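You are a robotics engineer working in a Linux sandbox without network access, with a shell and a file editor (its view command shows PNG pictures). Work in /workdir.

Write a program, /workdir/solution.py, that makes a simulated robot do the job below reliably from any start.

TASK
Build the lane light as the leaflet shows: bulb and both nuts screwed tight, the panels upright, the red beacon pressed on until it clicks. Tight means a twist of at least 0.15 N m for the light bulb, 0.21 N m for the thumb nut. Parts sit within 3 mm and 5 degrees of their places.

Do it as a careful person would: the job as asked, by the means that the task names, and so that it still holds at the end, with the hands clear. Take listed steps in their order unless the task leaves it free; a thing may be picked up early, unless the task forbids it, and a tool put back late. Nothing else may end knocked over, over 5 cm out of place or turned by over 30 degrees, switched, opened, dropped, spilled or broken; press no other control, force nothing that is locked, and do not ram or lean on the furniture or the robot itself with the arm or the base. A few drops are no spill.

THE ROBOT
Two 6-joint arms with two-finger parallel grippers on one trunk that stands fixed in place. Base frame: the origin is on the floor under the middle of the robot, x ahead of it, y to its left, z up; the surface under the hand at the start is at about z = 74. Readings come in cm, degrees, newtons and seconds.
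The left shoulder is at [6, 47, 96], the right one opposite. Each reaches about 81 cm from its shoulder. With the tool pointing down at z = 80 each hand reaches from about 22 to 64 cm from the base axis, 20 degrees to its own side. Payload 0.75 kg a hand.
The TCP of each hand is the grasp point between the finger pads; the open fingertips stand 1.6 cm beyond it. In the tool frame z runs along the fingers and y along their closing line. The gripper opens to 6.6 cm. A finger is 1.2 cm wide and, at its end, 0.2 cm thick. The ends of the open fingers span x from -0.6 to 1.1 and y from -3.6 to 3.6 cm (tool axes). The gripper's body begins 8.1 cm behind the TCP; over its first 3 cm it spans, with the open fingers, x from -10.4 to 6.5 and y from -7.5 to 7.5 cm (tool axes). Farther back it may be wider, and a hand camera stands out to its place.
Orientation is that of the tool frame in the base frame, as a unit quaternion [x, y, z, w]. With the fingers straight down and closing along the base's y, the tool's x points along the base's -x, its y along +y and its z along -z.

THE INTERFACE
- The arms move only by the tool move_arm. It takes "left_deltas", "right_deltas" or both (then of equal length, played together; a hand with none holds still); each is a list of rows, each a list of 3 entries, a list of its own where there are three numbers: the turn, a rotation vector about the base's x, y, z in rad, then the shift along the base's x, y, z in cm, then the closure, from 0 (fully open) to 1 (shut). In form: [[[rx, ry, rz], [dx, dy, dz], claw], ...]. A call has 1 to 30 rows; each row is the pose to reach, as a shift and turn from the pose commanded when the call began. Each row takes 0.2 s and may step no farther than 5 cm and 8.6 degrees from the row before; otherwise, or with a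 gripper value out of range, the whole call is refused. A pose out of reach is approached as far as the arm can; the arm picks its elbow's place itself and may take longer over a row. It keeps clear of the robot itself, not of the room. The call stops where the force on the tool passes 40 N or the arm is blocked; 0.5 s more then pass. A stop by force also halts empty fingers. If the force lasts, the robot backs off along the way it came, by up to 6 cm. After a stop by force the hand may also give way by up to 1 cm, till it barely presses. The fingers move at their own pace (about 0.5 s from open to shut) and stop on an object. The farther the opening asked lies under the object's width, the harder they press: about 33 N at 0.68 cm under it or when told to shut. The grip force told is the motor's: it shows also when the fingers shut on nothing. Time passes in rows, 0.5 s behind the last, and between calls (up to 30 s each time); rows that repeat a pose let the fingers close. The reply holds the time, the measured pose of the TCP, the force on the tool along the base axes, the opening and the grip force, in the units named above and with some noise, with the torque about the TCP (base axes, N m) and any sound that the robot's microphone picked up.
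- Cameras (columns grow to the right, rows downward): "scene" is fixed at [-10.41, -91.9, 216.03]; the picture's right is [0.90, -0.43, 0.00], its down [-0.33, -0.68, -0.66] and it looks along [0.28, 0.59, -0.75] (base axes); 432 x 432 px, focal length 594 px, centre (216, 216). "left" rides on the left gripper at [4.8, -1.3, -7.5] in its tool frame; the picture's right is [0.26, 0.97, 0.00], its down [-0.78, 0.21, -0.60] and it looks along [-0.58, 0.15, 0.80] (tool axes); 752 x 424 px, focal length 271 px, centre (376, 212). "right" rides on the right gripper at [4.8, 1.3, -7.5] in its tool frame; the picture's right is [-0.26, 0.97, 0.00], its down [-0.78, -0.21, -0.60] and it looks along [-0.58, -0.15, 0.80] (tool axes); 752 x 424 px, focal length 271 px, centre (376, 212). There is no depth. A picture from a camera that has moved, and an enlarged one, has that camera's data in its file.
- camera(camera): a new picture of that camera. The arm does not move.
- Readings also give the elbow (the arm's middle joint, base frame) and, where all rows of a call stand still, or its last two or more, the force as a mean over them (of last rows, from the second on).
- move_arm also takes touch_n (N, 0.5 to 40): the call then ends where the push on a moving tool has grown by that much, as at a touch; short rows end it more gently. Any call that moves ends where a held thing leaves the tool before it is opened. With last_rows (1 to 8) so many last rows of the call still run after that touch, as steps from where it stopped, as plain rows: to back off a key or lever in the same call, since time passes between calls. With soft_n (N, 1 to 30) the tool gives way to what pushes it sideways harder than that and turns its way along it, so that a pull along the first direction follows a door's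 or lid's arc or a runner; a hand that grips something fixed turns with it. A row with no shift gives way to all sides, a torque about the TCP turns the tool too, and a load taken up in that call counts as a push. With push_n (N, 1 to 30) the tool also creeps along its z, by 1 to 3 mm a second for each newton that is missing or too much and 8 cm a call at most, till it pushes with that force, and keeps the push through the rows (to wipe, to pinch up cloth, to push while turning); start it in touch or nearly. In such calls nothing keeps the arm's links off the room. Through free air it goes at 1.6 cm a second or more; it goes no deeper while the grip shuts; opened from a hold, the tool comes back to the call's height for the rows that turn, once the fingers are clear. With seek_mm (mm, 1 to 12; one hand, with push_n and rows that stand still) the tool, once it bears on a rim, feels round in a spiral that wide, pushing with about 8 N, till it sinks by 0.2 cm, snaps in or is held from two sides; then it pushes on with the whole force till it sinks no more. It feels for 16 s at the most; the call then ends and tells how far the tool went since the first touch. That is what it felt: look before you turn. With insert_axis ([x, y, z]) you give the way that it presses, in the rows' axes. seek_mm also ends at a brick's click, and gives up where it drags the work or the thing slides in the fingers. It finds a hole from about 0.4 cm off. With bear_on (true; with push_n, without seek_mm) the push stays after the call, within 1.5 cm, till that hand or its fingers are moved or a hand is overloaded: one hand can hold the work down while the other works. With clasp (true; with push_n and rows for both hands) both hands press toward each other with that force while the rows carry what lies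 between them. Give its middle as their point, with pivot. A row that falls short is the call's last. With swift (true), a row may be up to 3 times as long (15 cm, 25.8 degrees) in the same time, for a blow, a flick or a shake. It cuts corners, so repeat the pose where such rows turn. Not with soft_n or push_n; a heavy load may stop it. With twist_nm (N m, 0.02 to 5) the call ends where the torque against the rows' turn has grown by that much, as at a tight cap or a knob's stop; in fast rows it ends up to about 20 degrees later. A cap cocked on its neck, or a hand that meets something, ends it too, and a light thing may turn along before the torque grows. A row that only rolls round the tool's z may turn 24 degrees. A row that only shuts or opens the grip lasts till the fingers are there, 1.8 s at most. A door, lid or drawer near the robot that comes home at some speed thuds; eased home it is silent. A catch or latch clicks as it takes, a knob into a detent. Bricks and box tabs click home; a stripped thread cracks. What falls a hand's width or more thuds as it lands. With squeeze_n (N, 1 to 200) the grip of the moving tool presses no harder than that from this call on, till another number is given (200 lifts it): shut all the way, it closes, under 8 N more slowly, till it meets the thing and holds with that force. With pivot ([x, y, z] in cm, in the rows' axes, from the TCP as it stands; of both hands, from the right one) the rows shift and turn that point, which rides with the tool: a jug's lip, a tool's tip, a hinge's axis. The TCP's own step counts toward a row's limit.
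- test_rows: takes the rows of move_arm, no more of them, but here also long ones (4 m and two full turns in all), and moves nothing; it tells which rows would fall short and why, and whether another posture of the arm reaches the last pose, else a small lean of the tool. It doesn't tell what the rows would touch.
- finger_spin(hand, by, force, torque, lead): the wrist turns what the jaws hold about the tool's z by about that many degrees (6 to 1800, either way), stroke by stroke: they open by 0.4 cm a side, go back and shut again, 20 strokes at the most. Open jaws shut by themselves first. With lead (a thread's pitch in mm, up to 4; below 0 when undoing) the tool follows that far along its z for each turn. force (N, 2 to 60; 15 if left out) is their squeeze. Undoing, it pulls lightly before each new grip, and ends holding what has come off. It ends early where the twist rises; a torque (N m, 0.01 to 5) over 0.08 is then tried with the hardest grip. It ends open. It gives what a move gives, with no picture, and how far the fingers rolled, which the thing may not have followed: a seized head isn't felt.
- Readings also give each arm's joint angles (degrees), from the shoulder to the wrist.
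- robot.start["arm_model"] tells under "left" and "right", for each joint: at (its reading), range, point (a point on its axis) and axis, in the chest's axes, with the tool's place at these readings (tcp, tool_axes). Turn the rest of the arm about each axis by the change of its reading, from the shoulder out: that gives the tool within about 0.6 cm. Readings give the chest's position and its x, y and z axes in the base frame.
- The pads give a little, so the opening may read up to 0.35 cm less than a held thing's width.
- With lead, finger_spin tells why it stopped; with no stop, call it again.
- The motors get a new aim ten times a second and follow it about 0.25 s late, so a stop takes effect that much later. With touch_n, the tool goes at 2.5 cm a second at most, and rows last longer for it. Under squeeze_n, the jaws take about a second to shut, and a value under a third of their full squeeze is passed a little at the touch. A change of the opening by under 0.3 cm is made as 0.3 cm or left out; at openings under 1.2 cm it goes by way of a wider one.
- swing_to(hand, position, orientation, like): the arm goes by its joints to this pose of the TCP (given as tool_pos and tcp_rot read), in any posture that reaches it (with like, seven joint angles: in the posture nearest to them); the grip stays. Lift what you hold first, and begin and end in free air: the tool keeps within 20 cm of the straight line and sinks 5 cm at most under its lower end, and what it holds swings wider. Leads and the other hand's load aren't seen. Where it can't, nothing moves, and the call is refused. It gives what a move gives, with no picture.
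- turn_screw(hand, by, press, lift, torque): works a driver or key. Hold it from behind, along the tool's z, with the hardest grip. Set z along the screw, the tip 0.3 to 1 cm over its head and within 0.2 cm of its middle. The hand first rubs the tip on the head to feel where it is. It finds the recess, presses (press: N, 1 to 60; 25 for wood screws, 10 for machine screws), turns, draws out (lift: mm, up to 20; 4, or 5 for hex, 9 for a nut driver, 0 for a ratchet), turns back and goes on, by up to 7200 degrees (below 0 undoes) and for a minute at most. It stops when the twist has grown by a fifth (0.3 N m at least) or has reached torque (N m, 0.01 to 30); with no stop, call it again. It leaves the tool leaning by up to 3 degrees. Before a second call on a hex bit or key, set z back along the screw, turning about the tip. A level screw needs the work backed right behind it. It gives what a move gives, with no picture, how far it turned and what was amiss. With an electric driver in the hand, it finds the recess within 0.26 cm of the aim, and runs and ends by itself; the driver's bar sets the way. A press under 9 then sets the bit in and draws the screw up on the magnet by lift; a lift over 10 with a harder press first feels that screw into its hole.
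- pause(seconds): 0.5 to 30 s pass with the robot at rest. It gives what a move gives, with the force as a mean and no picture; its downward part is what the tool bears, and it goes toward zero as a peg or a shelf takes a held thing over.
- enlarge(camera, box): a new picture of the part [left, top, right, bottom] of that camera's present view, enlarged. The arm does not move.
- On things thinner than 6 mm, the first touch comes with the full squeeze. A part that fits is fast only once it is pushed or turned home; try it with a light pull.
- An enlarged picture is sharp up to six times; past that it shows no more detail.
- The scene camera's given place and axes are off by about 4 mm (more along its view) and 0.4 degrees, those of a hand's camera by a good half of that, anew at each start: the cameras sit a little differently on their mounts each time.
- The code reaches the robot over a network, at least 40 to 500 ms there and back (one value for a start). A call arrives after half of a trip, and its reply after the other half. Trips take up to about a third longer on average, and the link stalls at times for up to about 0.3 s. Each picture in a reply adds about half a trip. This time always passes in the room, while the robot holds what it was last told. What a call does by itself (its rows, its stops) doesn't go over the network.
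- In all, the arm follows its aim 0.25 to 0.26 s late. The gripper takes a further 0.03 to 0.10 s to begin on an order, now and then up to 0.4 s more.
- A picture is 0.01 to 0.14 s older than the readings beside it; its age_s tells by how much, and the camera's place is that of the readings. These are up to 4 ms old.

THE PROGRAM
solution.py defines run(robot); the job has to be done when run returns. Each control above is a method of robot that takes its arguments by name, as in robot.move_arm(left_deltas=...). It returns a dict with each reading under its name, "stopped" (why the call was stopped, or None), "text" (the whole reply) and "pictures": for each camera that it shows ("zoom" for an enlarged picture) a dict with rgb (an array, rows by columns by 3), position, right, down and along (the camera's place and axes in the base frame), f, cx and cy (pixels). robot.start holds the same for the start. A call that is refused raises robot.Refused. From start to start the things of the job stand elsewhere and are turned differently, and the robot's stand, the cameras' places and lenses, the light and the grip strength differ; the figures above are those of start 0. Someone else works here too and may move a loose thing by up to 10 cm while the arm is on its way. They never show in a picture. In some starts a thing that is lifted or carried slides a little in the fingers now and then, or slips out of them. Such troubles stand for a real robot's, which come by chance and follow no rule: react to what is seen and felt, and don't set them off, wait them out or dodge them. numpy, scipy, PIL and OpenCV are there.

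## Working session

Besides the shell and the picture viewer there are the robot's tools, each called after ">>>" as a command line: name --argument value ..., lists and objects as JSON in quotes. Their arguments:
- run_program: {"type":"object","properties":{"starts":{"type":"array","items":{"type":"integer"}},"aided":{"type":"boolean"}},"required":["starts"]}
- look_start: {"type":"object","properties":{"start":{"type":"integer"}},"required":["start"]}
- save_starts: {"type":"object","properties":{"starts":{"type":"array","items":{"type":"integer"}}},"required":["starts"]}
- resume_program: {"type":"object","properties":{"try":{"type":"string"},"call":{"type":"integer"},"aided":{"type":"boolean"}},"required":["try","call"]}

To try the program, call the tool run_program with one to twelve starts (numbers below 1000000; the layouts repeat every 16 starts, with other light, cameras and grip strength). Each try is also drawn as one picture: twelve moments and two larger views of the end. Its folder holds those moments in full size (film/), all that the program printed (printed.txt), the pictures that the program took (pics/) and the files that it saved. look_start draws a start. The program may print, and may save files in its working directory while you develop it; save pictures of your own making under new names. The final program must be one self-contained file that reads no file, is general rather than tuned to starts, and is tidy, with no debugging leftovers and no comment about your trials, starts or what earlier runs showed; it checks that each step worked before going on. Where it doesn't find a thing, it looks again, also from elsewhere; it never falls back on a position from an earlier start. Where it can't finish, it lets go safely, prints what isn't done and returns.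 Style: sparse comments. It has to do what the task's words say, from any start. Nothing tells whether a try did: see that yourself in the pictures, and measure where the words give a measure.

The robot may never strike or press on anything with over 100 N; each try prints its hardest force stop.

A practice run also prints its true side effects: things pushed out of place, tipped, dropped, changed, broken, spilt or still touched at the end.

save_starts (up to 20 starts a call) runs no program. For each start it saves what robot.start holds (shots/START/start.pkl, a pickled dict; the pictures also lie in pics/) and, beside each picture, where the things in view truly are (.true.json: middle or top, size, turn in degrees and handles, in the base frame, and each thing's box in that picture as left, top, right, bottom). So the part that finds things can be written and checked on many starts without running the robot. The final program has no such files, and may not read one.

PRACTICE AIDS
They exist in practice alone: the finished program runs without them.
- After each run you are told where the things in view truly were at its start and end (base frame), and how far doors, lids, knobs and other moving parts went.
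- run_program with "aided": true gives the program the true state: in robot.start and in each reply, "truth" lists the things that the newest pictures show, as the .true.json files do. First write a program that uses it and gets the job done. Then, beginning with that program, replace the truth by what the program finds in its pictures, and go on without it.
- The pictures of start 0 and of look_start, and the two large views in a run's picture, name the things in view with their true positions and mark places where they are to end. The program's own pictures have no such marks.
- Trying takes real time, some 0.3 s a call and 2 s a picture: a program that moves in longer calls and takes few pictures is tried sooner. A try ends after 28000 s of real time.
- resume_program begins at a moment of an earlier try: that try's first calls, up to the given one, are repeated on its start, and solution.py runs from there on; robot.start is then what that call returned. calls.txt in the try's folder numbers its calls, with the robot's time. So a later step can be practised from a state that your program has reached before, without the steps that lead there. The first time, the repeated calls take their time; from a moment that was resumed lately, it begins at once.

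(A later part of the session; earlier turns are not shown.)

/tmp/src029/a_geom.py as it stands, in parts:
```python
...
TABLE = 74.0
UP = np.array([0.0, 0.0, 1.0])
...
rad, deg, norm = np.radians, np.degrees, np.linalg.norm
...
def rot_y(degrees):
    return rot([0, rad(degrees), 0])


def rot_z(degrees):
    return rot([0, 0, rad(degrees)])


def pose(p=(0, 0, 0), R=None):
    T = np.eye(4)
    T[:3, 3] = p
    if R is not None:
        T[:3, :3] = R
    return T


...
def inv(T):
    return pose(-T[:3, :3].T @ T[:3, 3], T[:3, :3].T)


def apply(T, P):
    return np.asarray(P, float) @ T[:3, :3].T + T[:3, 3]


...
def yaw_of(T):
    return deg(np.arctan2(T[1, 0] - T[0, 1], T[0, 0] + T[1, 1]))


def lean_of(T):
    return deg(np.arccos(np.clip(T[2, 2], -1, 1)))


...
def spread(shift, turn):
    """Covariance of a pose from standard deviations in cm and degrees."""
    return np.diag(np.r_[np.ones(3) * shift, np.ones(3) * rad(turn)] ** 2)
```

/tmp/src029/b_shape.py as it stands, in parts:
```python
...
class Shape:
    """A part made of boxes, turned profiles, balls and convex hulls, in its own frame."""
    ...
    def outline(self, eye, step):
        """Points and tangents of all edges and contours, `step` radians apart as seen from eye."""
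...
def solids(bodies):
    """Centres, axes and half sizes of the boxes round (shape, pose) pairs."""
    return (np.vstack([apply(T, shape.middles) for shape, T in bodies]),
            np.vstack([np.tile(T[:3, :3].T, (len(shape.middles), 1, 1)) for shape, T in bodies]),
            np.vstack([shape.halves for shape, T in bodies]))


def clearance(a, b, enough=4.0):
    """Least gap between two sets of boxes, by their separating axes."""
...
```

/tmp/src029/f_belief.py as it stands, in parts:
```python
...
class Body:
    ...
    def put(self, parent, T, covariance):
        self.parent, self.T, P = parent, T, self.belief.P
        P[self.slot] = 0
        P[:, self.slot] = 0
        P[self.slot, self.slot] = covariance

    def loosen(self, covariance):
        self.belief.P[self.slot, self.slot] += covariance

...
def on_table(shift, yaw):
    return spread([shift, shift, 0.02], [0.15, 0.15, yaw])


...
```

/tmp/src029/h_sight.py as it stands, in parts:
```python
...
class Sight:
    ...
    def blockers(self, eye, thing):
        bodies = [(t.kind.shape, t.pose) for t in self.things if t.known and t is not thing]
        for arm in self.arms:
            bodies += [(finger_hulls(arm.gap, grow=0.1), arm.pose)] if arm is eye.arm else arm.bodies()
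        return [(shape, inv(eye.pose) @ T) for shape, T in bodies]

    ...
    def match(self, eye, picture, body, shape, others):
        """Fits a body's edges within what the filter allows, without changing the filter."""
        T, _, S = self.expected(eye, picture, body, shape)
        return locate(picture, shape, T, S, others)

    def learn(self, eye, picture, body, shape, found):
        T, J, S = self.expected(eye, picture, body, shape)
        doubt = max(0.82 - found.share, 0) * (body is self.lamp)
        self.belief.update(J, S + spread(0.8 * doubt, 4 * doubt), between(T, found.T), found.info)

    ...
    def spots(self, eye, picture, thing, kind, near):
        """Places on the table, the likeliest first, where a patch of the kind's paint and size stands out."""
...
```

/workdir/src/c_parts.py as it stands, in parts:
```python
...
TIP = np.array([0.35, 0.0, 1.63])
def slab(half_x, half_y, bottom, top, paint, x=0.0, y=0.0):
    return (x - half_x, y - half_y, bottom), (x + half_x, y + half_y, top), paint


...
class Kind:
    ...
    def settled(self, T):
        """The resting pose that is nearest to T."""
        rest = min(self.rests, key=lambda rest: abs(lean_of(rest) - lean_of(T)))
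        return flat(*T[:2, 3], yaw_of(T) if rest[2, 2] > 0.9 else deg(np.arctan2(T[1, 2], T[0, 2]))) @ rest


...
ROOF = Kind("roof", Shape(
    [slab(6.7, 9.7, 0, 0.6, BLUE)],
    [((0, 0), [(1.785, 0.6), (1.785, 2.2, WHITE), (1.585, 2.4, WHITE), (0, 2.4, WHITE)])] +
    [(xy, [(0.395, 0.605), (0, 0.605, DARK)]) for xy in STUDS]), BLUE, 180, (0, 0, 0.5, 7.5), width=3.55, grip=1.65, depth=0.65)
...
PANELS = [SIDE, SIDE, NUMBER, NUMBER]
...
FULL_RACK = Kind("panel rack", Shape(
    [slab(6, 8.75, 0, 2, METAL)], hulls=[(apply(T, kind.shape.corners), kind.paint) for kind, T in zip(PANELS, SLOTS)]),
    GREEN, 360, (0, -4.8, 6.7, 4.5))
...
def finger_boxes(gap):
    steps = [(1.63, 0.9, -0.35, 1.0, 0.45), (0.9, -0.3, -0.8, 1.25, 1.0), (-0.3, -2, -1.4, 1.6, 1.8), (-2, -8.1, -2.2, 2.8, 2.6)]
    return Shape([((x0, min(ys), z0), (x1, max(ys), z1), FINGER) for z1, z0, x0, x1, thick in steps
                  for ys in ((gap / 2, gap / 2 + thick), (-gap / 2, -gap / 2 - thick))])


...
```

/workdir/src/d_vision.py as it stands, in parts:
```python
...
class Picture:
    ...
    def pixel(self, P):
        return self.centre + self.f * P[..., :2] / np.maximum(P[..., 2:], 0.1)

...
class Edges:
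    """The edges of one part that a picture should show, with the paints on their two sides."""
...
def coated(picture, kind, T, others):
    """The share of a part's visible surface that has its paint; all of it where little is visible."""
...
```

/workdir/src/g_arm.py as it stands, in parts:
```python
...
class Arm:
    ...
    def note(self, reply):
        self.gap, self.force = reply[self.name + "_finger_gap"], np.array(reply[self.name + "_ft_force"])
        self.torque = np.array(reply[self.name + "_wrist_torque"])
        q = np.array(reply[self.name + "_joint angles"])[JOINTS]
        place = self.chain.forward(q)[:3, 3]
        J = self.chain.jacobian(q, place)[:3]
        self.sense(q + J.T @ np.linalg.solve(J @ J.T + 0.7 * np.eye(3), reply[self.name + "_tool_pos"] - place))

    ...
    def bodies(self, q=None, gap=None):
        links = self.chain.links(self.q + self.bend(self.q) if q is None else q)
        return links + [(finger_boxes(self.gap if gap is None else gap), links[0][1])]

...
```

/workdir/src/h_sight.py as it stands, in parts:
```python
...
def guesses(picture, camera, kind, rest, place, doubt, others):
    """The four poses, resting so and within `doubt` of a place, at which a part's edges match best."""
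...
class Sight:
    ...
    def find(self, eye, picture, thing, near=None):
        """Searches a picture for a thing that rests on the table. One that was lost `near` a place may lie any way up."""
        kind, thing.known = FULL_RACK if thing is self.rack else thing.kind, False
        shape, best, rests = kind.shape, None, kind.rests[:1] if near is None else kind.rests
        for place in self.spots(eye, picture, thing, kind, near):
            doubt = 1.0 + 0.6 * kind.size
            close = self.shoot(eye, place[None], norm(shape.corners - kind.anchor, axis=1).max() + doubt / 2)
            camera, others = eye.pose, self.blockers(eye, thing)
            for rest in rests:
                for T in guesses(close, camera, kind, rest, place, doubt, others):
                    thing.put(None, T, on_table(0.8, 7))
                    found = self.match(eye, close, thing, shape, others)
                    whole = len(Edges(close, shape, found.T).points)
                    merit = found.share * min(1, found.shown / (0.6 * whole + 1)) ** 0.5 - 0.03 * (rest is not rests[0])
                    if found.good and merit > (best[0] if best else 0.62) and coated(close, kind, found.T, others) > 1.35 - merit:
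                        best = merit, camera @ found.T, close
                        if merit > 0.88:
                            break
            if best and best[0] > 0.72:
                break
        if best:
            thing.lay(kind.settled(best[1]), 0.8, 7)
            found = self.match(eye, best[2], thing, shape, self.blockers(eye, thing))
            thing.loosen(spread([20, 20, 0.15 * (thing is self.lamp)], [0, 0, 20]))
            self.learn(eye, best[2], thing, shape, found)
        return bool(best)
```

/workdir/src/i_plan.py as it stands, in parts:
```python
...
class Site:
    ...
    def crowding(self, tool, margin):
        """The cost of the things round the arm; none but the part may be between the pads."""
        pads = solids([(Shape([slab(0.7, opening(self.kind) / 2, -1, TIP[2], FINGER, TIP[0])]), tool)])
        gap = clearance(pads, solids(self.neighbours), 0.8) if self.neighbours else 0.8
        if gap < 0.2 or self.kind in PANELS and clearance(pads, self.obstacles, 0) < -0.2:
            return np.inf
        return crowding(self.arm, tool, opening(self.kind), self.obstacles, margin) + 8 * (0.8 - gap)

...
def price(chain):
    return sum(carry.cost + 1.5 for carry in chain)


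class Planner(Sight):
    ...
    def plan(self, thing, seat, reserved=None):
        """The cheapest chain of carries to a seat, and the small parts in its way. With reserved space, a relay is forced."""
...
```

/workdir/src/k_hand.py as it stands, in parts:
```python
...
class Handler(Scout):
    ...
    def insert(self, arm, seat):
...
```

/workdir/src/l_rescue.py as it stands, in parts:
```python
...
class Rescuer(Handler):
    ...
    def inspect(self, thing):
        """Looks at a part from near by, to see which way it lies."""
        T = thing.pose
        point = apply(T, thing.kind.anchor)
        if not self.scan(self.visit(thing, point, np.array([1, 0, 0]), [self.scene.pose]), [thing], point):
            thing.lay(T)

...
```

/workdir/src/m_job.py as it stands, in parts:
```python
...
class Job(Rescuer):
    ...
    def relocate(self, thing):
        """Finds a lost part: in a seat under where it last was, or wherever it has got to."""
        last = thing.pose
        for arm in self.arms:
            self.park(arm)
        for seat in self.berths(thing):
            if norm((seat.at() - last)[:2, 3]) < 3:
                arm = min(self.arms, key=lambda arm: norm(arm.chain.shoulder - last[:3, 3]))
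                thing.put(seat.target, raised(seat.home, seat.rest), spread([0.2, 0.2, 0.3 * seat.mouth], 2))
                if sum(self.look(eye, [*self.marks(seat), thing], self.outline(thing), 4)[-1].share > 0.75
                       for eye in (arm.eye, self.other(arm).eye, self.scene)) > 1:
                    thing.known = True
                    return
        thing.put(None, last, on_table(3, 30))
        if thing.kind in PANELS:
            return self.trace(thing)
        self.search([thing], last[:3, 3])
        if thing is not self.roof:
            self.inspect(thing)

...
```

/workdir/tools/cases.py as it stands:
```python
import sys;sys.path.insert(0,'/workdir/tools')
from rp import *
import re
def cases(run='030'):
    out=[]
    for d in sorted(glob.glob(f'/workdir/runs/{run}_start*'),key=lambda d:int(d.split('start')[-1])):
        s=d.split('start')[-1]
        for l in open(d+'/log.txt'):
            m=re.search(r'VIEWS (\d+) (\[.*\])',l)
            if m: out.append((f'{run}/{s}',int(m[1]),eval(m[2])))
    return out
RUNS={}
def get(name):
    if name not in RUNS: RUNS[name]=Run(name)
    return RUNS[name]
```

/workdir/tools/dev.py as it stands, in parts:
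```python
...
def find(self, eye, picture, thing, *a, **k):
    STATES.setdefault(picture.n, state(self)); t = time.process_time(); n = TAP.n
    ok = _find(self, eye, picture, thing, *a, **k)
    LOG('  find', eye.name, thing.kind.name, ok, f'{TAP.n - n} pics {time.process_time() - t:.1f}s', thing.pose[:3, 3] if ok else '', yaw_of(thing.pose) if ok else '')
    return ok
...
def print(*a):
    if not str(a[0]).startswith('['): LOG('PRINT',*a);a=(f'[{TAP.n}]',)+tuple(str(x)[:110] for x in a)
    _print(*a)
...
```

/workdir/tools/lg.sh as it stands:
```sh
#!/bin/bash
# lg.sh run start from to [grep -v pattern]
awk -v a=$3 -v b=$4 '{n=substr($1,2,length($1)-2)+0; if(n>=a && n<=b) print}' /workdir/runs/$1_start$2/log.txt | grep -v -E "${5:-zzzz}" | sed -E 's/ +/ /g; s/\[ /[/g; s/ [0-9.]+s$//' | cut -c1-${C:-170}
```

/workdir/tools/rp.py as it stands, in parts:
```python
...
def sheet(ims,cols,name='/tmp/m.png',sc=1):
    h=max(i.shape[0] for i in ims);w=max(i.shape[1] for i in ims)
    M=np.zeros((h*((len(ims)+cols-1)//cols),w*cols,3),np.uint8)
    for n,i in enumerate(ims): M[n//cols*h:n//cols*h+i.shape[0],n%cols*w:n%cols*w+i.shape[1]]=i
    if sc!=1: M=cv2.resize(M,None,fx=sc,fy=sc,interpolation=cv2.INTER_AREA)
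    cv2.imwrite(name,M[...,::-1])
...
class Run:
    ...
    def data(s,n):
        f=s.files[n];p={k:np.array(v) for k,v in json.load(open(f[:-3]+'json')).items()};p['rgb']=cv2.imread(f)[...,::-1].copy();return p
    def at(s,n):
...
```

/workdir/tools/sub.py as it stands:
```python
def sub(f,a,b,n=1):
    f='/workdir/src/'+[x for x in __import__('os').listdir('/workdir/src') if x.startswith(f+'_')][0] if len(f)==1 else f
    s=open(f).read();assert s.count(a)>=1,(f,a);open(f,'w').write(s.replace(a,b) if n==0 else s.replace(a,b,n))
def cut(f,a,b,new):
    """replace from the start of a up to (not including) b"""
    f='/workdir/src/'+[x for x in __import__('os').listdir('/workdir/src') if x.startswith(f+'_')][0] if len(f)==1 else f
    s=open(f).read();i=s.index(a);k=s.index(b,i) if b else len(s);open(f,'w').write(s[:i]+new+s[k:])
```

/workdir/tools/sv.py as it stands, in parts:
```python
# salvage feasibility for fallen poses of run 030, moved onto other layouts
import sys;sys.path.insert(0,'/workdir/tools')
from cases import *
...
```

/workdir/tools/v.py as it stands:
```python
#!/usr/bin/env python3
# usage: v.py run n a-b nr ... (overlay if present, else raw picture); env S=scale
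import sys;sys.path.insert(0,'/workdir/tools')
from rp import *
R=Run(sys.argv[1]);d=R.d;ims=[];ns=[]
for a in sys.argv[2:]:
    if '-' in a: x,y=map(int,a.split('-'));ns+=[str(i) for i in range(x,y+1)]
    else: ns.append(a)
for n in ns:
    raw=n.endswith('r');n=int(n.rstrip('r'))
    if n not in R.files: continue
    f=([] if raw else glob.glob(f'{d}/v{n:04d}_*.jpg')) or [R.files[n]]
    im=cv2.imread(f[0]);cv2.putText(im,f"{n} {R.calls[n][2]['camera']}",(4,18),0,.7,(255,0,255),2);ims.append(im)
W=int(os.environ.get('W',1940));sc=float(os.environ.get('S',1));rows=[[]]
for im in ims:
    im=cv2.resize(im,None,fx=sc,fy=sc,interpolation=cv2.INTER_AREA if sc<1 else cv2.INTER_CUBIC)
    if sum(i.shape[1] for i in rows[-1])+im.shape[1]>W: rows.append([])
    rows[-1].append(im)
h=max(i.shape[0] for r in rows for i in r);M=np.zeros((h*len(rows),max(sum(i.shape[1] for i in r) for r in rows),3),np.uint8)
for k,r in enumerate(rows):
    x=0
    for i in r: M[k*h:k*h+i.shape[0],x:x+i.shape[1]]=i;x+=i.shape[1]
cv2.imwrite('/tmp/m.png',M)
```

```bash
cd /workdir && python3 - <<'E'
import sys;sys.path.insert(0,'/workdir/tools')
from sub import *
sub('i','''        if gap < 0.2 or self.kind in PANELS and clearance(pads, self.obstacles, 0) < -0.2:''',
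'''        if gap < 0.2 or self.kind in PANELS and clearance(solids([(finger_boxes(0), tool)]), self.obstacles, 0) < margin - 0.8:''')
cut('h','''        """Searches a picture for a thing that rests''',None,'''        """Searches a picture for a thing on the table. One that was lost `near` a place may lie any way up, or be propped up."""
        kind, thing.known = FULL_RACK if thing is self.rack else thing.kind, False
        shape, best, rests = kind.shape, None, [(rest, on_table(0.8, 7)) for rest in kind.rests]
        for turn in range(0, 360, 60) if kind is ROOF else ():
            rests.append((pose(UP * 1.6, rot_z(turn) @ rot_y(12) @ rot_z(-turn)), spread(0.8, 7)))
        for place in self.spots(eye, picture, thing, kind, near):
            doubt = 1.0 + 0.6 * kind.size
            close = self.shoot(eye, place[None], norm(shape.corners - kind.anchor, axis=1).max() + doubt / 2)
            camera, others = eye.pose, self.blockers(eye, thing)
            for n, (rest, play) in enumerate(rests[:1] if near is None else rests):
                for T in guesses(close, camera, kind, rest, place, doubt, others):
                    thing.put(None, T, play)
                    found = self.match(eye, close, thing, shape, others)
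                    whole, T = len(Edges(close, shape, found.T).points), camera @ found.T
                    merit = found.share * min(1, found.shown / (0.6 * whole + 1)) ** 0.5 - 0.03 * (n > 0) - 0.07 * (n >= len(kind.rests))
                    if found.good and merit > (best[0] if best else 0.62) and coated(close, kind, found.T, others) > 1.35 - merit:
                        best = merit, kind.settled(T) if n < len(kind.rests) else T, play, close
                        if merit > 0.88:
                            break
            if best and best[0] > 0.72:
                break
        if best:
            _, T, play, close = best
            thing.put(None, T, play)
            thing.known = True
            found = self.match(eye, close, thing, shape, self.blockers(eye, thing))
            thing.loosen(spread([20, 20, 0.15 * (thing is self.lamp)], [0, 0, 20]))
            self.learn(eye, close, thing, shape, found)
        return bool(best)
''')
sub('m','''        if thing is not self.roof:
            self.inspect(thing)''','''        self.inspect(thing)''')
E
cat > /tmp/a.py <<'E'
import sys;sys.path.insert(0,'/workdir/tools')
from rp import *
R=Run('034/49')
for n in (456,461,470,474):
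    j,eye,pic=R.at(n);k=[n]
    def shoot(e,*a,**kw):
        k[0]+=1;return Picture(R.data(k[0]),e.gains)
    j.shoot=shoot;t=time.time()
    ok=j.find(eye,pic,j.roof,np.array([34,-16,90.]))
    print(n,eye.name,ok,apply(j.roof.pose,ROOF.shape.middle),lean_of(j.roof.pose),yaw_of(j.roof.pose),j.outline(j.roof)[:,2].min(),time.time()-t)
    t=time.time();j.bench=np.array([[31,-17.5],[67,39]]);c,b=j.plan(j.roof,j.seats[ROOF][0]);print(price(c),len(c),b,time.time()-t)
E
python3 /tmp/a.py
```

```text
456 scene True [ 38.6  -15.13  76.06] 9.107895365553505 124.7749407769565 73.75541009796318 8.92844557762146
8.308525078699903 1 [] 0.020883560180664062
461 right True [ 38.48 -15.15  76.26] 9.272555379666166 124.81184947800669 73.99473030103894 5.022715330123901
8.137859971648714 1 [] 0.009086847305297852
470 right True [ 38.41 -15.01  76.03] 9.068831475014672 124.56188615558003 73.71203588588709 6.932955265045166
9.096439494335858 1 [] 2.5585687160491943
474 scene True [ 38.52 -15.14  76.2 ] 9.163388715833996 124.76521898722382 73.89596568539491 8.100420951843262
8.205711219793386 1 [] 0.009380817413330078
```

```bash
cd /workdir && C=150 tools/lg.sh 034 50 280 345 "see|edge|send|straight|settle|find" | head -40; echo; C=150 tools/lg.sh 034 44 455 545 "edge|send|straight|settle|see .* (base|roof)" | head -90
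```

```text
[283] watch 0.17 [0.16 0.03 11.87] lean [-0.19 -0.41]
[289] watch 0.14 [0.09 -0.01 11.42] lean [-0.21 0.56]
[296] sink to 9.70 got 9.50 F [1. 2.5 4.9]
[299] watch 0.30 [0.51 -0.98 9.92] lean [-0.76 10.94]
[301] travel right [50.75 -5.33 95.5 ] miss [0.07 -0.06 0.14 -0.15 -0.14 -0.16]
[305] watch 0.06 [-0.27 -0.01 12.36] lean [0.35 -0.83]
[305] PRINT setback: the number panel has turned in the fingers
[307] STEP number panel t=477
[308] travel right [44.68 -31.83 102. ] miss [-0.04 -0.12 -0.13 0.03 0.08 -0.07]
[309] travel left [43.04 8.01 103.54] miss [-0.07 0.03 -0.06 -0.08 0.19 0.02]
[310] travel right [36.7 2.71 109.27] miss [-0.11 0.19 0.66 0.8 -0.51 0.18]
[319] grip right (0,) gap 0.32 33.10
[321] grip left (2.6,) gap 2.61 0.00
[324] travel left [31.65 44.98 102.34] miss [0.17 -0.04 0.23 -0.23 0.31 -0.26]
[325] pick number panel in hand [-0.05 0. -0.21 -0.27 -0.07 0.1 ]
[325] pass_over number panel [44.4 4.59 100.38] lean 37 by right at [1.58 -0.05 10.11] z [-0.5 0. -0.87]
[325] regrip True
[326] travel right [29.19 3.84 103.8 ] miss [-0.02 -0.04 -0.19 -0.44 -0.24 -0.16]
[328] travel left [31.77 11.36 109.07] miss [0.11 -0.09 0.02 -0.17 -0.24 0.07]
[336] grip left (0,) gap 0.32 33.00
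[338] grip right (2.6,) gap 2.61 0.10
[340] travel right [44.87 -31.89 102.06] miss [0.15 -0.18 -0.08 -0.35 -0.03 -0.33]
[341] pick number panel in hand [-0.15 0.01 0.04 0.23 -0.48 0.42]
[341] pass_over number panel [29.87 5.24 99.15] lean 4 by left at [-2.94 0.07 10. ] z [0.59 -0. -0.8 ]
[341] regrip True
[342] travel left [56.38 12.45 100.79] miss [0.1 0.17 -0.2 0.14 -0.23 0.14]
[344] travel right [46.01 -2.4 95.44] miss [-0.04 0.13 0.06 -0.01 -0.15 0.29]

[455] grip left (5.75,) gap 5.80 0.00
[459] check roof [-0.07 0.11 11.05 0.1 0.09]
[459] STEP thumb nut t=674
[460] plan thumb nut [51.83 5.22] rest 0.6 r36(5.4) 0
[460] plan thumb nut [40.95 22.29] rest 0.6 l42(6.4) 0
[460] plan thumb nut [51.83 5.22] rest 0.6 l30(4.8) 0
[460] plan thumb nut [40.95 22.29] rest 0.6 l30(4.2) 0
[460] plan thumb nut [51.83 5.22] rest 0.6 r36(5.4) 0
[461] travel left [24.4 40.59 107.73] miss [-0.02 0.02 0.15 0.02 -0.2 0.13]
[463] travel right [34.11 -19.33 79.97] miss [0.3 -0. -0.16 -0.08 -0.32 -0.62]
[464] see right thumb nut NO 0/69 [0. 0. 0. 0. 0. 0.]
[464] PRINT setback: the thumb nut is not where it was
[465] STEP thumb nut t=693
[466] travel right [44. -31.52 102.35] miss [0.13 -0.08 0.01 0.2 -0.13 -0.07]
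[468] find scene thumb nut True 1 pics 2.9s [26.87 -22.46 74. ] -0.00
[469] travel right [41.44 -21.24 97.05] miss [-0.04 0.05 -0.05 -0.34 0.02 -0.29]
[470] grip right (6.6,) gap 6.57 0.00
[472] find right thumb nut True 1 pics 2.9s [26.91 -22.5 74. ] 0.00
[472] relocate FOUND thumb nut [26.91 -22.5 74.75] lean 0
[473] plan thumb nut [51.83 5.22] rest 0.6 r36(5.6) 0
[473] plan thumb nut [40.95 22.29] rest 0.6 r6(2.9)>[28. 2.] + l0(2.1) 0
[473] plan thumb nut [51.83 5.22] rest 0.6 l30(4.8) 0
[473] plan thumb nut [40.95 22.29] rest 0.6 l30(4.2) 0
[473] plan thumb nut [51.83 5.22] rest 0.6 r36(5.6) 0
[474] travel right [28.97 -24.32 80.03] miss [0.15 0.09 -0.1 0.22 -0.35 -0.12]
[475] see right thumb nut ok 69/69 [-0.04 -0.12 -0.04 -0.04 0.03 3.07]
[477] see right thumb nut ok 63/63 [-0.03 -0. -0.01 0.01 -0.02 -0.29]
[480] see right thumb nut ok 71/71 [0.01 0.01 0.01 0.02 0.01 0.23]
[483] grip right (0,) gap 2.62 33.10
[485] see right thumb nut ok 50/50 [-0.03 0.04 -0.02 0.31 0.3 0.01]
[485] pick thumb nut in hand [0.02 -0. -0.06 0.08 -0.57 0.01]
[487] travel right [51.35 4.91 94.56] miss [-0.28 -0.11 -0.17 -0.21 0.29 0.04]
[489] travel left [49. 20.3 97.02] miss [-0.02 -0.12 -0. 0.02 -0.06 -0.1 ]
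[491] see right thumb nut ok 46/50 [-0.03 -0.03 0.01 -0.26 0.22 0.01]
[492] see left thumb nut ok 20/27 [0.05 0.07 -0.03 0.26 -0.19 0.05]
[493] see scene thumb nut NO 0/0 [0. 0. 0. 0. 0. 0.]
[493] watch 0.06 [-0.29 -0.11 3.8 ] lean [0.38 0.19]
[495] see right thumb nut ok 47/50 [-0.01 -0.01 0. -0.04 0.01 0. ]
[496] see left thumb nut ok 25/28 [0.01 0.04 -0.15 1.2 -1.42 -0.11]
[497] see scene thumb nut NO 0/0 [0. 0. 0. 0. 0. 0.]
[497] watch 0.12 [0.1 0.04 1.91] lean [-1.42 -1.36]
[497] PRINT setback: the thumb nut has turned in the fingers
[499] STEP thumb nut t=757
[501] travel right [28.23 -26.27 79.86] miss [0.18 0.11 0.09 0.06 -0.48 -0.07]
[502] see right thumb nut ok 50/50 [0. 0. 0.05 -0.49 -0.33 0.08]
[506] sink to -0.10 got -0.01 F [-4. -3.8 14.6]
[508] grip right (4.95,) gap 4.98 0.00
[510] see right thumb nut ok 68/68 [0.05 0. 0.01 0.01 -0.02 -0. ]
[510] put_aside True
[510] plan thumb nut [51.82 5.2 ] rest 0.6 r36(5.6) 0
[511] travel left [24.83 35.5 107.27] miss [0.01 0.14 0.06 0.36 0.34 0.16]
[512] travel right [29.87 -28.21 80.17] miss [0.12 -0.05 0.04 0.03 -0.18 0.17]
[513] see right thumb nut ok 68/68 [-0.01 -0.01 0.01 0.01 0. -0. ]
[515] see right thumb nut ok 62/63 [0. -0.02 -0. 0.01 -0. -0. ]
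[518] see right thumb nut ok 69/71 [0.01 0.02 0.01 0.02 0.01 0. ]
[521] grip right (0,) gap 2.59 32.80
[523] see right thumb nut ok 49/49 [0. 0.01 -0.03 0.25 0.37 0.01]
[523] pick thumb nut in hand [0. -0.01 -0.02 -0.08 -0.33 -0.34]
[525] travel right [51.35 5.02 94.71] miss [-0.24 0.04 -0.04 0.23 -0.14 0.41]
[527] travel left [48.91 20.49 96.95] miss [-0.1 0.08 -0.08 0.19 -0.09 0.05]
[529] see right thumb nut ok 47/49 [-0.02 -0.02 0.01 -0.11 0.08 0. ]
[530] see left thumb nut ok 21/28 [0.03 0.04 -0.02 0.25 -0.23 0.01]
[531] see scene thumb nut NO 0/0 [0. 0. 0. 0. 0. 0.]
[531] watch 0.06 [-0.23 0.04 3.86] lean [-0.26 -0.3 ]
[533] see right thumb nut ok 45/49 [-0.01 -0.01 0.01 -0.05 0.07 0.01]
[534] see left thumb nut ok 26/28 [-0.01 -0.01 0.02 0.02 -0.05 -0. ]
[535] see scene thumb nut NO 0/0 [0. 0. 0. 0. 0. 0.]
[535] watch 0.05 [0.01 0.18 2.31] lean [-0.47 -0.47]
[537] see right thumb nut ok 47/49 [-0. -0. -0. -0.04 0.12 0.01]
[538] see left thumb nut ok 26/26 [-0.01 0.02 0.01 0.01 -0.05 -0. ]
[539] see scene thumb nut NO 0/0 [0. 0. 0. 0. 0. 0.]
[539] watch 0.04 [0.06 -0.02 1.52] lean [0.12 0.08]
[540] sink to 0.60 got 0.59 F [-0.9 -1.1 1.7]
[541] see right thumb nut ok 48/49 [-0. -0. 0.01 0.45 -0.44 -0. ]
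[542] see left thumb nut ok 25/25 [-0.01 0.03 0.02 0.07 -0.11 -0.01]
[543] see scene thumb nut NO 0/0 [0. 0. 0. 0. 0. 0.]
[543] watch 0.05 [-0. 0. 0.6] lean [-0.25 -0.23]
[543] sink to 0.60 got 0.60 F [-0.9 -1.1 1.7]
[544] see right thumb nut ok 48/49 [0. 0. -0. -0.03 0.04 0. ]
[545] see left thumb nut ok 25/25 [-0.01 0.04 0.02 0.1 -0.14 -0. ]
```

```bash
cd /workdir && timeout 575 python3 tools/pl2.py 0 2 3 4 5 6 8 9 10 11 12 13 14 15 2>&1 | cut -d'|' -f1-5 | cut -c1-200
```

```text
0 bulb l81(9.3) | side l6(2.2) | side l0(1.8) | numb l6(2.1) | numb l0(1.9) 
2 bulb l63(6.2) | roof r48(6.1) | thum r36(5.3) | thum l12(3.4) | beac r48(6.1)
3 bulb r54(6.6) | side l42(10.2) + r18(0.0) | side l24(4.0) | numb l24(7.6) | numb* l48(6.8) 
4 bulb l72(6.9) | side l30(4.4) | side l0(2.0) | numb l18(3.4) | numb l0(2.0) 
5 bulb l72(7.2) | side l24(4.1) | side l0(2.0) | numb l30(4.3) | numb l0(2.1) 
6 bulb r99(2.9)>[34.  7.] + l36(5.8) 19s | side l30(4.1) | side l0(2.0) | numb l30(4.7) | numb l0(2.2) 
8 bulb r36(5.9) | side l18(3.4) | side l0(2.1) | numb l12(2.6) | numb l0(2.0) 
9 bulb r54(6.1)>[38. -5.] + l18(2.5) | side l24(4.0) | side l0(1.9) | numb l24(4.3) | numb l0(2.1) 
10 bulb r45(4.4)>[33. -5.] + l9(2.2) | roof r48(6.4) | thum l30(4.7) | thum l24(4.0) | beac r48(6.4)
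11 bulb r72(7.3) | side l42(10.8) + r18(0.0) | side l24(3.8) | numb* l54(7.9) | numb l24(4.0) 
12 bulb l36(7.9) | side l18(2.9) | side l0(2.0) | numb l12(2.7) | numb l0(2.2) 
13 bulb l54(7.0) | side l42(6.0) | side l0(1.8) | numb l18(3.0) | numb l6(2.0) 
14 bulb l36(6.2) | side l18(2.9) | side l0(1.8) | numb l12(2.6) | numb l0(2.0) 
15 bulb l86(3.4) 8s | side l18(2.7) | side l0(1.8) | numb l18(3.3) | numb l0(2.0) 
```

```bash
cd /workdir && timeout 575 python3 tools/sv.py 2>&1 | cut -c1-260
```

```text
0 030/0 10 lean 48 [[12.3, -0.7, 2.0], [-3.0, -0.4, 1.8], [-2.9, 7.6, 9.1], [12.3, 7.3, 9.4]] 2.4(1s) 10.6(0s) 10.7(0s) 4.7(0s) 8.7(0s) 8.7(0s) 7.3(0s)
1 030/0 8 lean 102 [[4.1, -6.5, 3.0], [-5.1, -7.8, 2.6], [-3.5, -18.3, 0.3], [5.7, -17.0, 0.7]] inf(1s) 11.9(0s) 11.8(0s) 12.0(0s) 14.5(0s) 12.1(0s) 12.2(0s)
2 030/2 10 lean 26 [[-5.8, 2.1, 1.5], [9.4, 2.5, 0.8], [10.0, -2.2, 10.6], [-5.2, -2.6, 11.3]] 1.9(0s) 2.9(0s) 4.2(0s) 2.4(0s) 1.7(0s) 5.1(0s) 2.2(0s)
3 030/2 8 lean 102 [[-4.3, -5.8, 2.9], [5.0, -5.2, 2.8], [5.6, -15.8, 0.5], [-3.6, -16.4, 0.6]] inf(0s) 11.3(0s) 11.4(0s) 11.3(0s) inf(0s) 11.4(0s) 11.5(0s)
4 030/3 10 lean 45 [[-6.9, -0.6, 2.1], [8.4, -0.6, 2.1], [8.5, 7.1, 9.8], [-6.8, 7.1, 9.8]] 9.4(1s) 10.2(0s) 10.1(0s) 8.7(0s) inf(1s) 8.8(0s) 8.6(0s)
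5 030/3 9 lean 11 [[-6.4, -5.4, 1.5], [2.9, -5.8, 1.7], [2.6, -7.8, 12.4], [-6.7, -7.5, 12.2]] 5.4(0s) 8.9(1s) 8.9(0s) 8.9(1s) 5.3(0s) 8.9(0s) 8.9(0s)
6 030/4 9 lean 110 [[3.7, 6.2, 4.1], [3.7, -3.1, 4.0], [13.9, -3.1, 0.4], [14.0, 6.2, 0.4]] 14.9(1s) inf(0s) 13.0(0s) 14.3(0s) inf(0s) inf(0s) inf(0s)
7 030/7 10 lean 60 [[-7.2, 6.7, 2.0], [8.1, 6.2, 2.3], [7.7, -3.2, 7.8], [-7.6, -2.7, 7.5]] 1.9(1s) 2.8(0s) 4.4(0s) 2.3(0s) 2.7(0s) 5.1(0s) 2.4(0s)
8 030/7 8 lean 104 [[-4.7, -6.2, 2.8], [4.6, -6.1, 2.7], [4.6, -16.7, 0.0], [-4.7, -16.7, 0.1]] inf(0s) 11.8(0s) 11.8(0s) 12.0(0s) inf(0s) 12.0(0s) 12.1(0s)
9 030/8 11 lean 88 [[-1.2, 13.5, 3.8], [13.6, 13.6, 0.1], [13.8, 2.7, 0.5], [-1.0, 2.6, 4.2]] 12.7(1s) 11.4(0s) 10.6(0s) 9.6(0s) 11.3(0s) 9.5(0s) 9.5(0s)
10 030/8 9 lean 29 [[-2.5, -2.9, 0.6], [6.7, -3.0, 2.0], [5.1, -8.0, 11.6], [-4.1, -7.9, 10.2]] inf(0s) 10.3(0s) 10.3(0s) 10.6(0s) 9.5(1s) 12.7(1s) inf(1s)
11 030/9 10 lean 43 [[-9.0, 4.5, 2.0], [6.3, 4.5, 2.0], [6.3, -2.9, 10.0], [-9.0, -2.9, 10.0]] 1.8(0s) 3.0(0s) 4.3(0s) 2.4(0s) 2.1(0s) 5.1(0s) 2.6(0s)
12 030/9 8 lean 5 [[-3.3, -7.0, 0.7], [6.0, -7.0, 0.6], [6.0, -6.0, 11.4], [-3.3, -6.0, 11.5]] 2.4(0s) 3.7(0s) 5.7(0s) 3.9(0s) 2.1(0s) 5.7(0s) 5.3(0s)
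13 031/4 9 lean 28 [[-4.1, -2.4, 1.5], [5.2, -2.4, 1.5], [5.1, -7.5, 11.1], [-4.2, -7.5, 11.1]] 11.5(1s) 11.3(1s) 12.7(1s) 11.3(1s) inf(1s) 13.5(1s) 11.4(1s)
14 031/3 11 lean 22 [[-7.7, 5.4, 2.1], [7.6, 5.5, 1.7], [7.9, 1.4, 11.8], [-7.4, 1.2, 12.2]] inf(0s) 10.9(0s) inf(1s) 9.7(1s) inf(0s) 10.3(0s) 9.6(0s)
```

```bash
cd /workdir && cat > /tmp/a.py <<'E'
import sys;sys.path.insert(0,'/workdir/tools')
from rp import *
ims=[]
for s in (51,55,49,48):
    R=Run(f'034/{s}')
    n=[l[0] for l in R.log if l[1]=='camera' and l[2]['camera']=='scene' and l[0]>20][0]
    j,eye,pic=R.at(n);L=j.lamp.pose[:3,3];print(L)
    im=cv2.resize(np.clip(pic.rgb*1.3,0,255).astype(np.uint8),None,fx=2,fy=2,interpolation=cv2.INTER_CUBIC)
    def line(a,b,c):
        uv=2*pic.pixel(apply(inv(eye.pose),np.array([a,b],float)));cv2.line(im,tuple(uv[0].astype(int).tolist()),tuple(uv[1].astype(int).tolist()),c,1,cv2.LINE_AA)
    for dy in (60,70,80): line((L[0]-22,L[1]+dy,74),(L[0]+40,L[1]+dy,74),(255,0,0))
    line((L[0]-22,-60,74),(L[0]-22,L[1]+80,74),(0,255,0))
    line((L[0]+40,-60,74),(L[0]+40,L[1]+80,74),(0,255,0))
    line((18,-60,83),(18,70,83),(255,255,0))
    ims.append(im)
sheet(ims,2)
E
python3 /tmp/a.py
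```

```text
[46.2  -5.95 76.98]
[41.34 23.65 77.  ]
[51.18 13.74 76.98]
[46.48 18.5  76.98]
```

View /tmp/m.png

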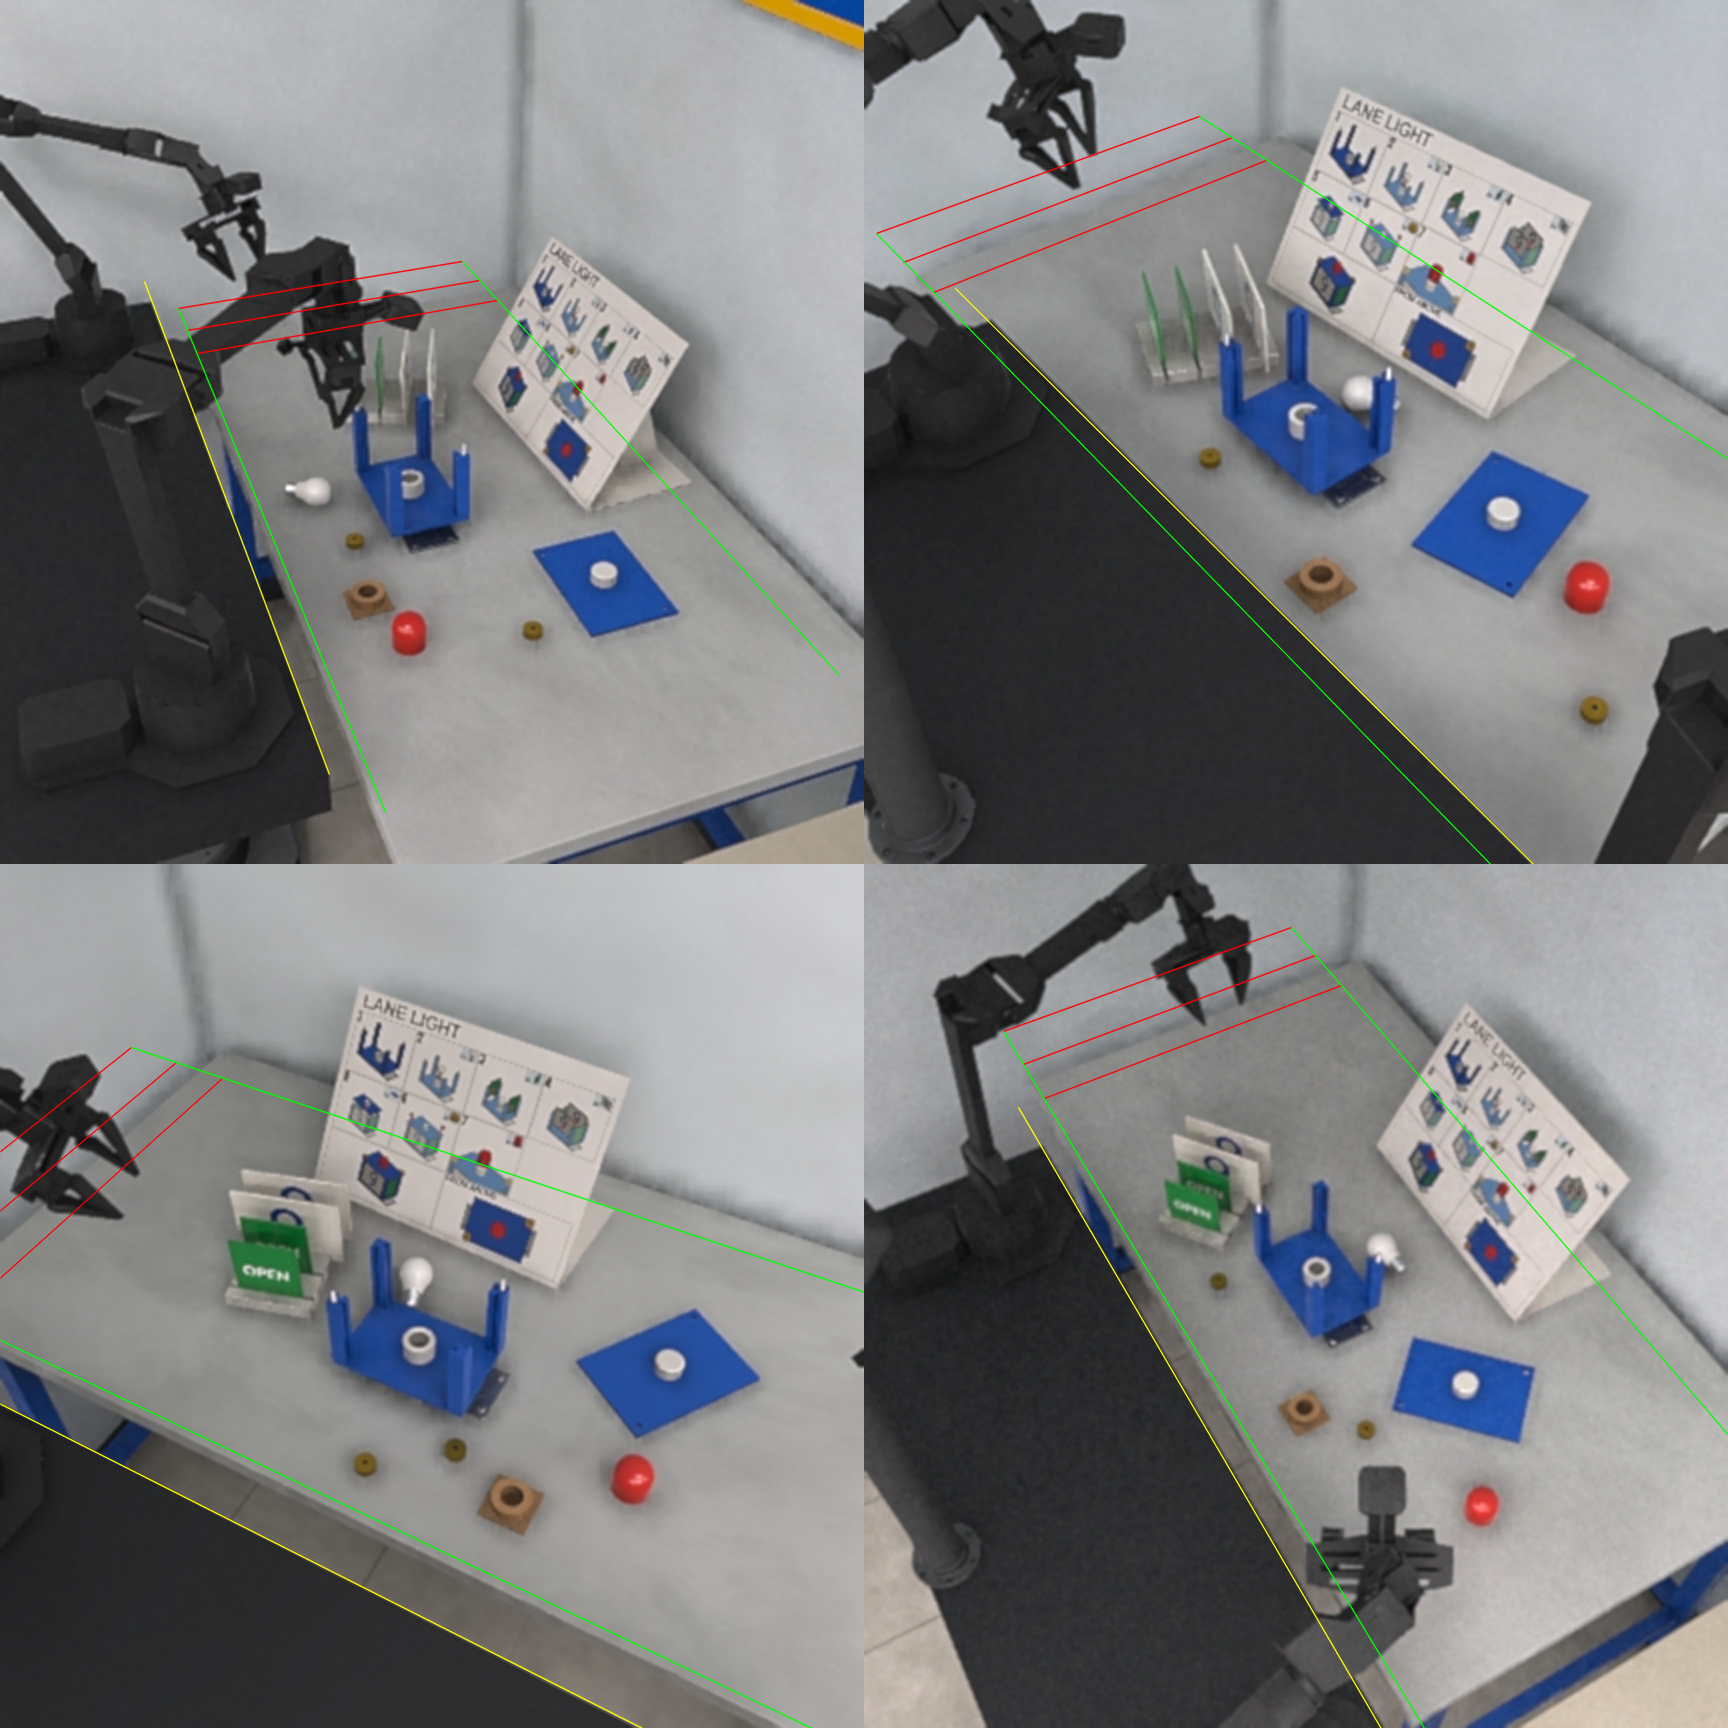

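```bash
cd /workdir && cat > /tmp/a.py <<'E'
import sys;sys.path.insert(0,'/workdir/tools')
from rp import *
R=Run('033/13');ims=[]
for n in (179,200,202,245,246,268,310,312):
    j,eye,pic=R.at(max(k for k in R.states if k<=n));a=j.arms[0];a.note(R.calls[n][3])
    B=a.bodies()
    print(n,a.pose[:3,3],a.pose[:3,2],a.pose[:3,0],apply(a.pose,TIP),a.force,a.q)
    for name,o in [('table',[(Shape([slab(70,150,0,TABLE,0,x=84)]),pose())]),('stand',[(Shape([slab(18,70,0,83,0)]),pose())])]+[(t.kind.name,[(t.kind.shape,t.pose)]) for t in j.things if t.known]:
        c=[clearance(solids([b]),solids(o)) for b in B]
        if min(c)<1.5: print('   ',name,np.array(c))
E
python3 /tmp/a.py; S=0.7 tools/v.py 033/13 241 249 309 315
```

```text
179 [24.95 11.19 75.46] [ 0.    0.01 -1.  ] [0.99 0.15 0.01] [25.3  11.26 73.83] [-1.2  3.3  8.8] [  63.39   32.29  107.2    -1.9    39.   -110.9 ]
    table [ 4.    4.    4.    4.   -0.18]
    bulb [ 3.68  4.    4.    4.   -0.1 ]
    side panel [4.   4.   4.   4.   0.91]
200 [26.71 14.33 75.49] [ 0.01  0.   -1.  ] [1.   0.09 0.01] [27.08 14.37 73.87] [-1.1  0.3  5.5] [  58.97   29.79  112.31   -2.21   35.91 -118.6 ]
    table [ 4.    4.    4.    4.   -0.14]
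    base [1.42 3.62 4.   4.   4.  ]
    bulb [4.   4.   4.   4.   0.09]
    side panel [4.   4.   4.   4.   0.94]
202 [27.13 15.18 75.49] [ 0.    0.02 -1.  ] [0.99 0.11 0.  ] [27.48 15.24 73.87] [-3.1 13.  14. ] [  57.77   29.57  112.78   -2.21   36.5  -118.4 ]
    table [ 4.    4.    4.    4.   -0.15]
    base [0.9  3.05 4.   4.   4.  ]
    bulb [4.   4.   4.   4.   0.21]
    side panel [4.   4.   4.   4.   0.28]
245 [25.56 27.46 75.57] [ 0.    0.01 -1.  ] [0.99 0.11 0.01] [25.91 27.52 73.95] [-2.3  2.8  4.5] [  46.4    17.8   137.29   -2.5    23.2  -129.7 ]
    table [ 4.    4.    4.    4.   -0.06]
    side panel [4.   4.   4.   4.   0.99]
246 [25.7  27.35 75.61] [-0.02  0.04 -1.  ] [ 0.99  0.16 -0.01] [26.02 27.47 73.98] [-0.4 -0.2  0.7] [  46.69   18.69  135.29   -3.3    26.49 -125.9 ]
    table [ 4.    4.    4.    4.   -0.04]
    side panel [4.   4.   4.   4.   0.87]
268 [26.76 23.59 75.58] [ 0.01  0.02 -1.  ] [-0.99 -0.11 -0.01] [26.43 23.59 73.94] [-5.  11.  13.4] [ 50.2   21.71 129.    -3.5   28.1   55.2 ]
    table [ 4.    4.    4.    4.   -0.07]
    side panel [ 4.    4.    4.    4.   -0.47]
310 [24.97 11.64 75.53] [ 0.01  0.01 -1.  ] [0.99 0.17 0.02] [25.34 11.73 73.91] [-0.3  0.3  0.5] [  63.39   31.69  108.41   -2.9    38.41 -109.2 ]
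    table [ 4.    4.    4.    4.   -0.11]
    bulb [3.88 4.   4.   4.   0.03]
    side panel [4.   4.   4.   4.   0.74]
312 [24.41 15.64 76.01] [ 0.04 -0.01 -1.  ] [0.99 0.17 0.03] [24.82 15.67 74.4 ] [ 2.8 -2.7 -2. ] [  61.4    25.68  119.29   -3.7    31.5  -110.4 ]
    table [4.   4.   4.   4.   0.36]
    side panel [ 4.    4.    4.    4.   -0.04]
```

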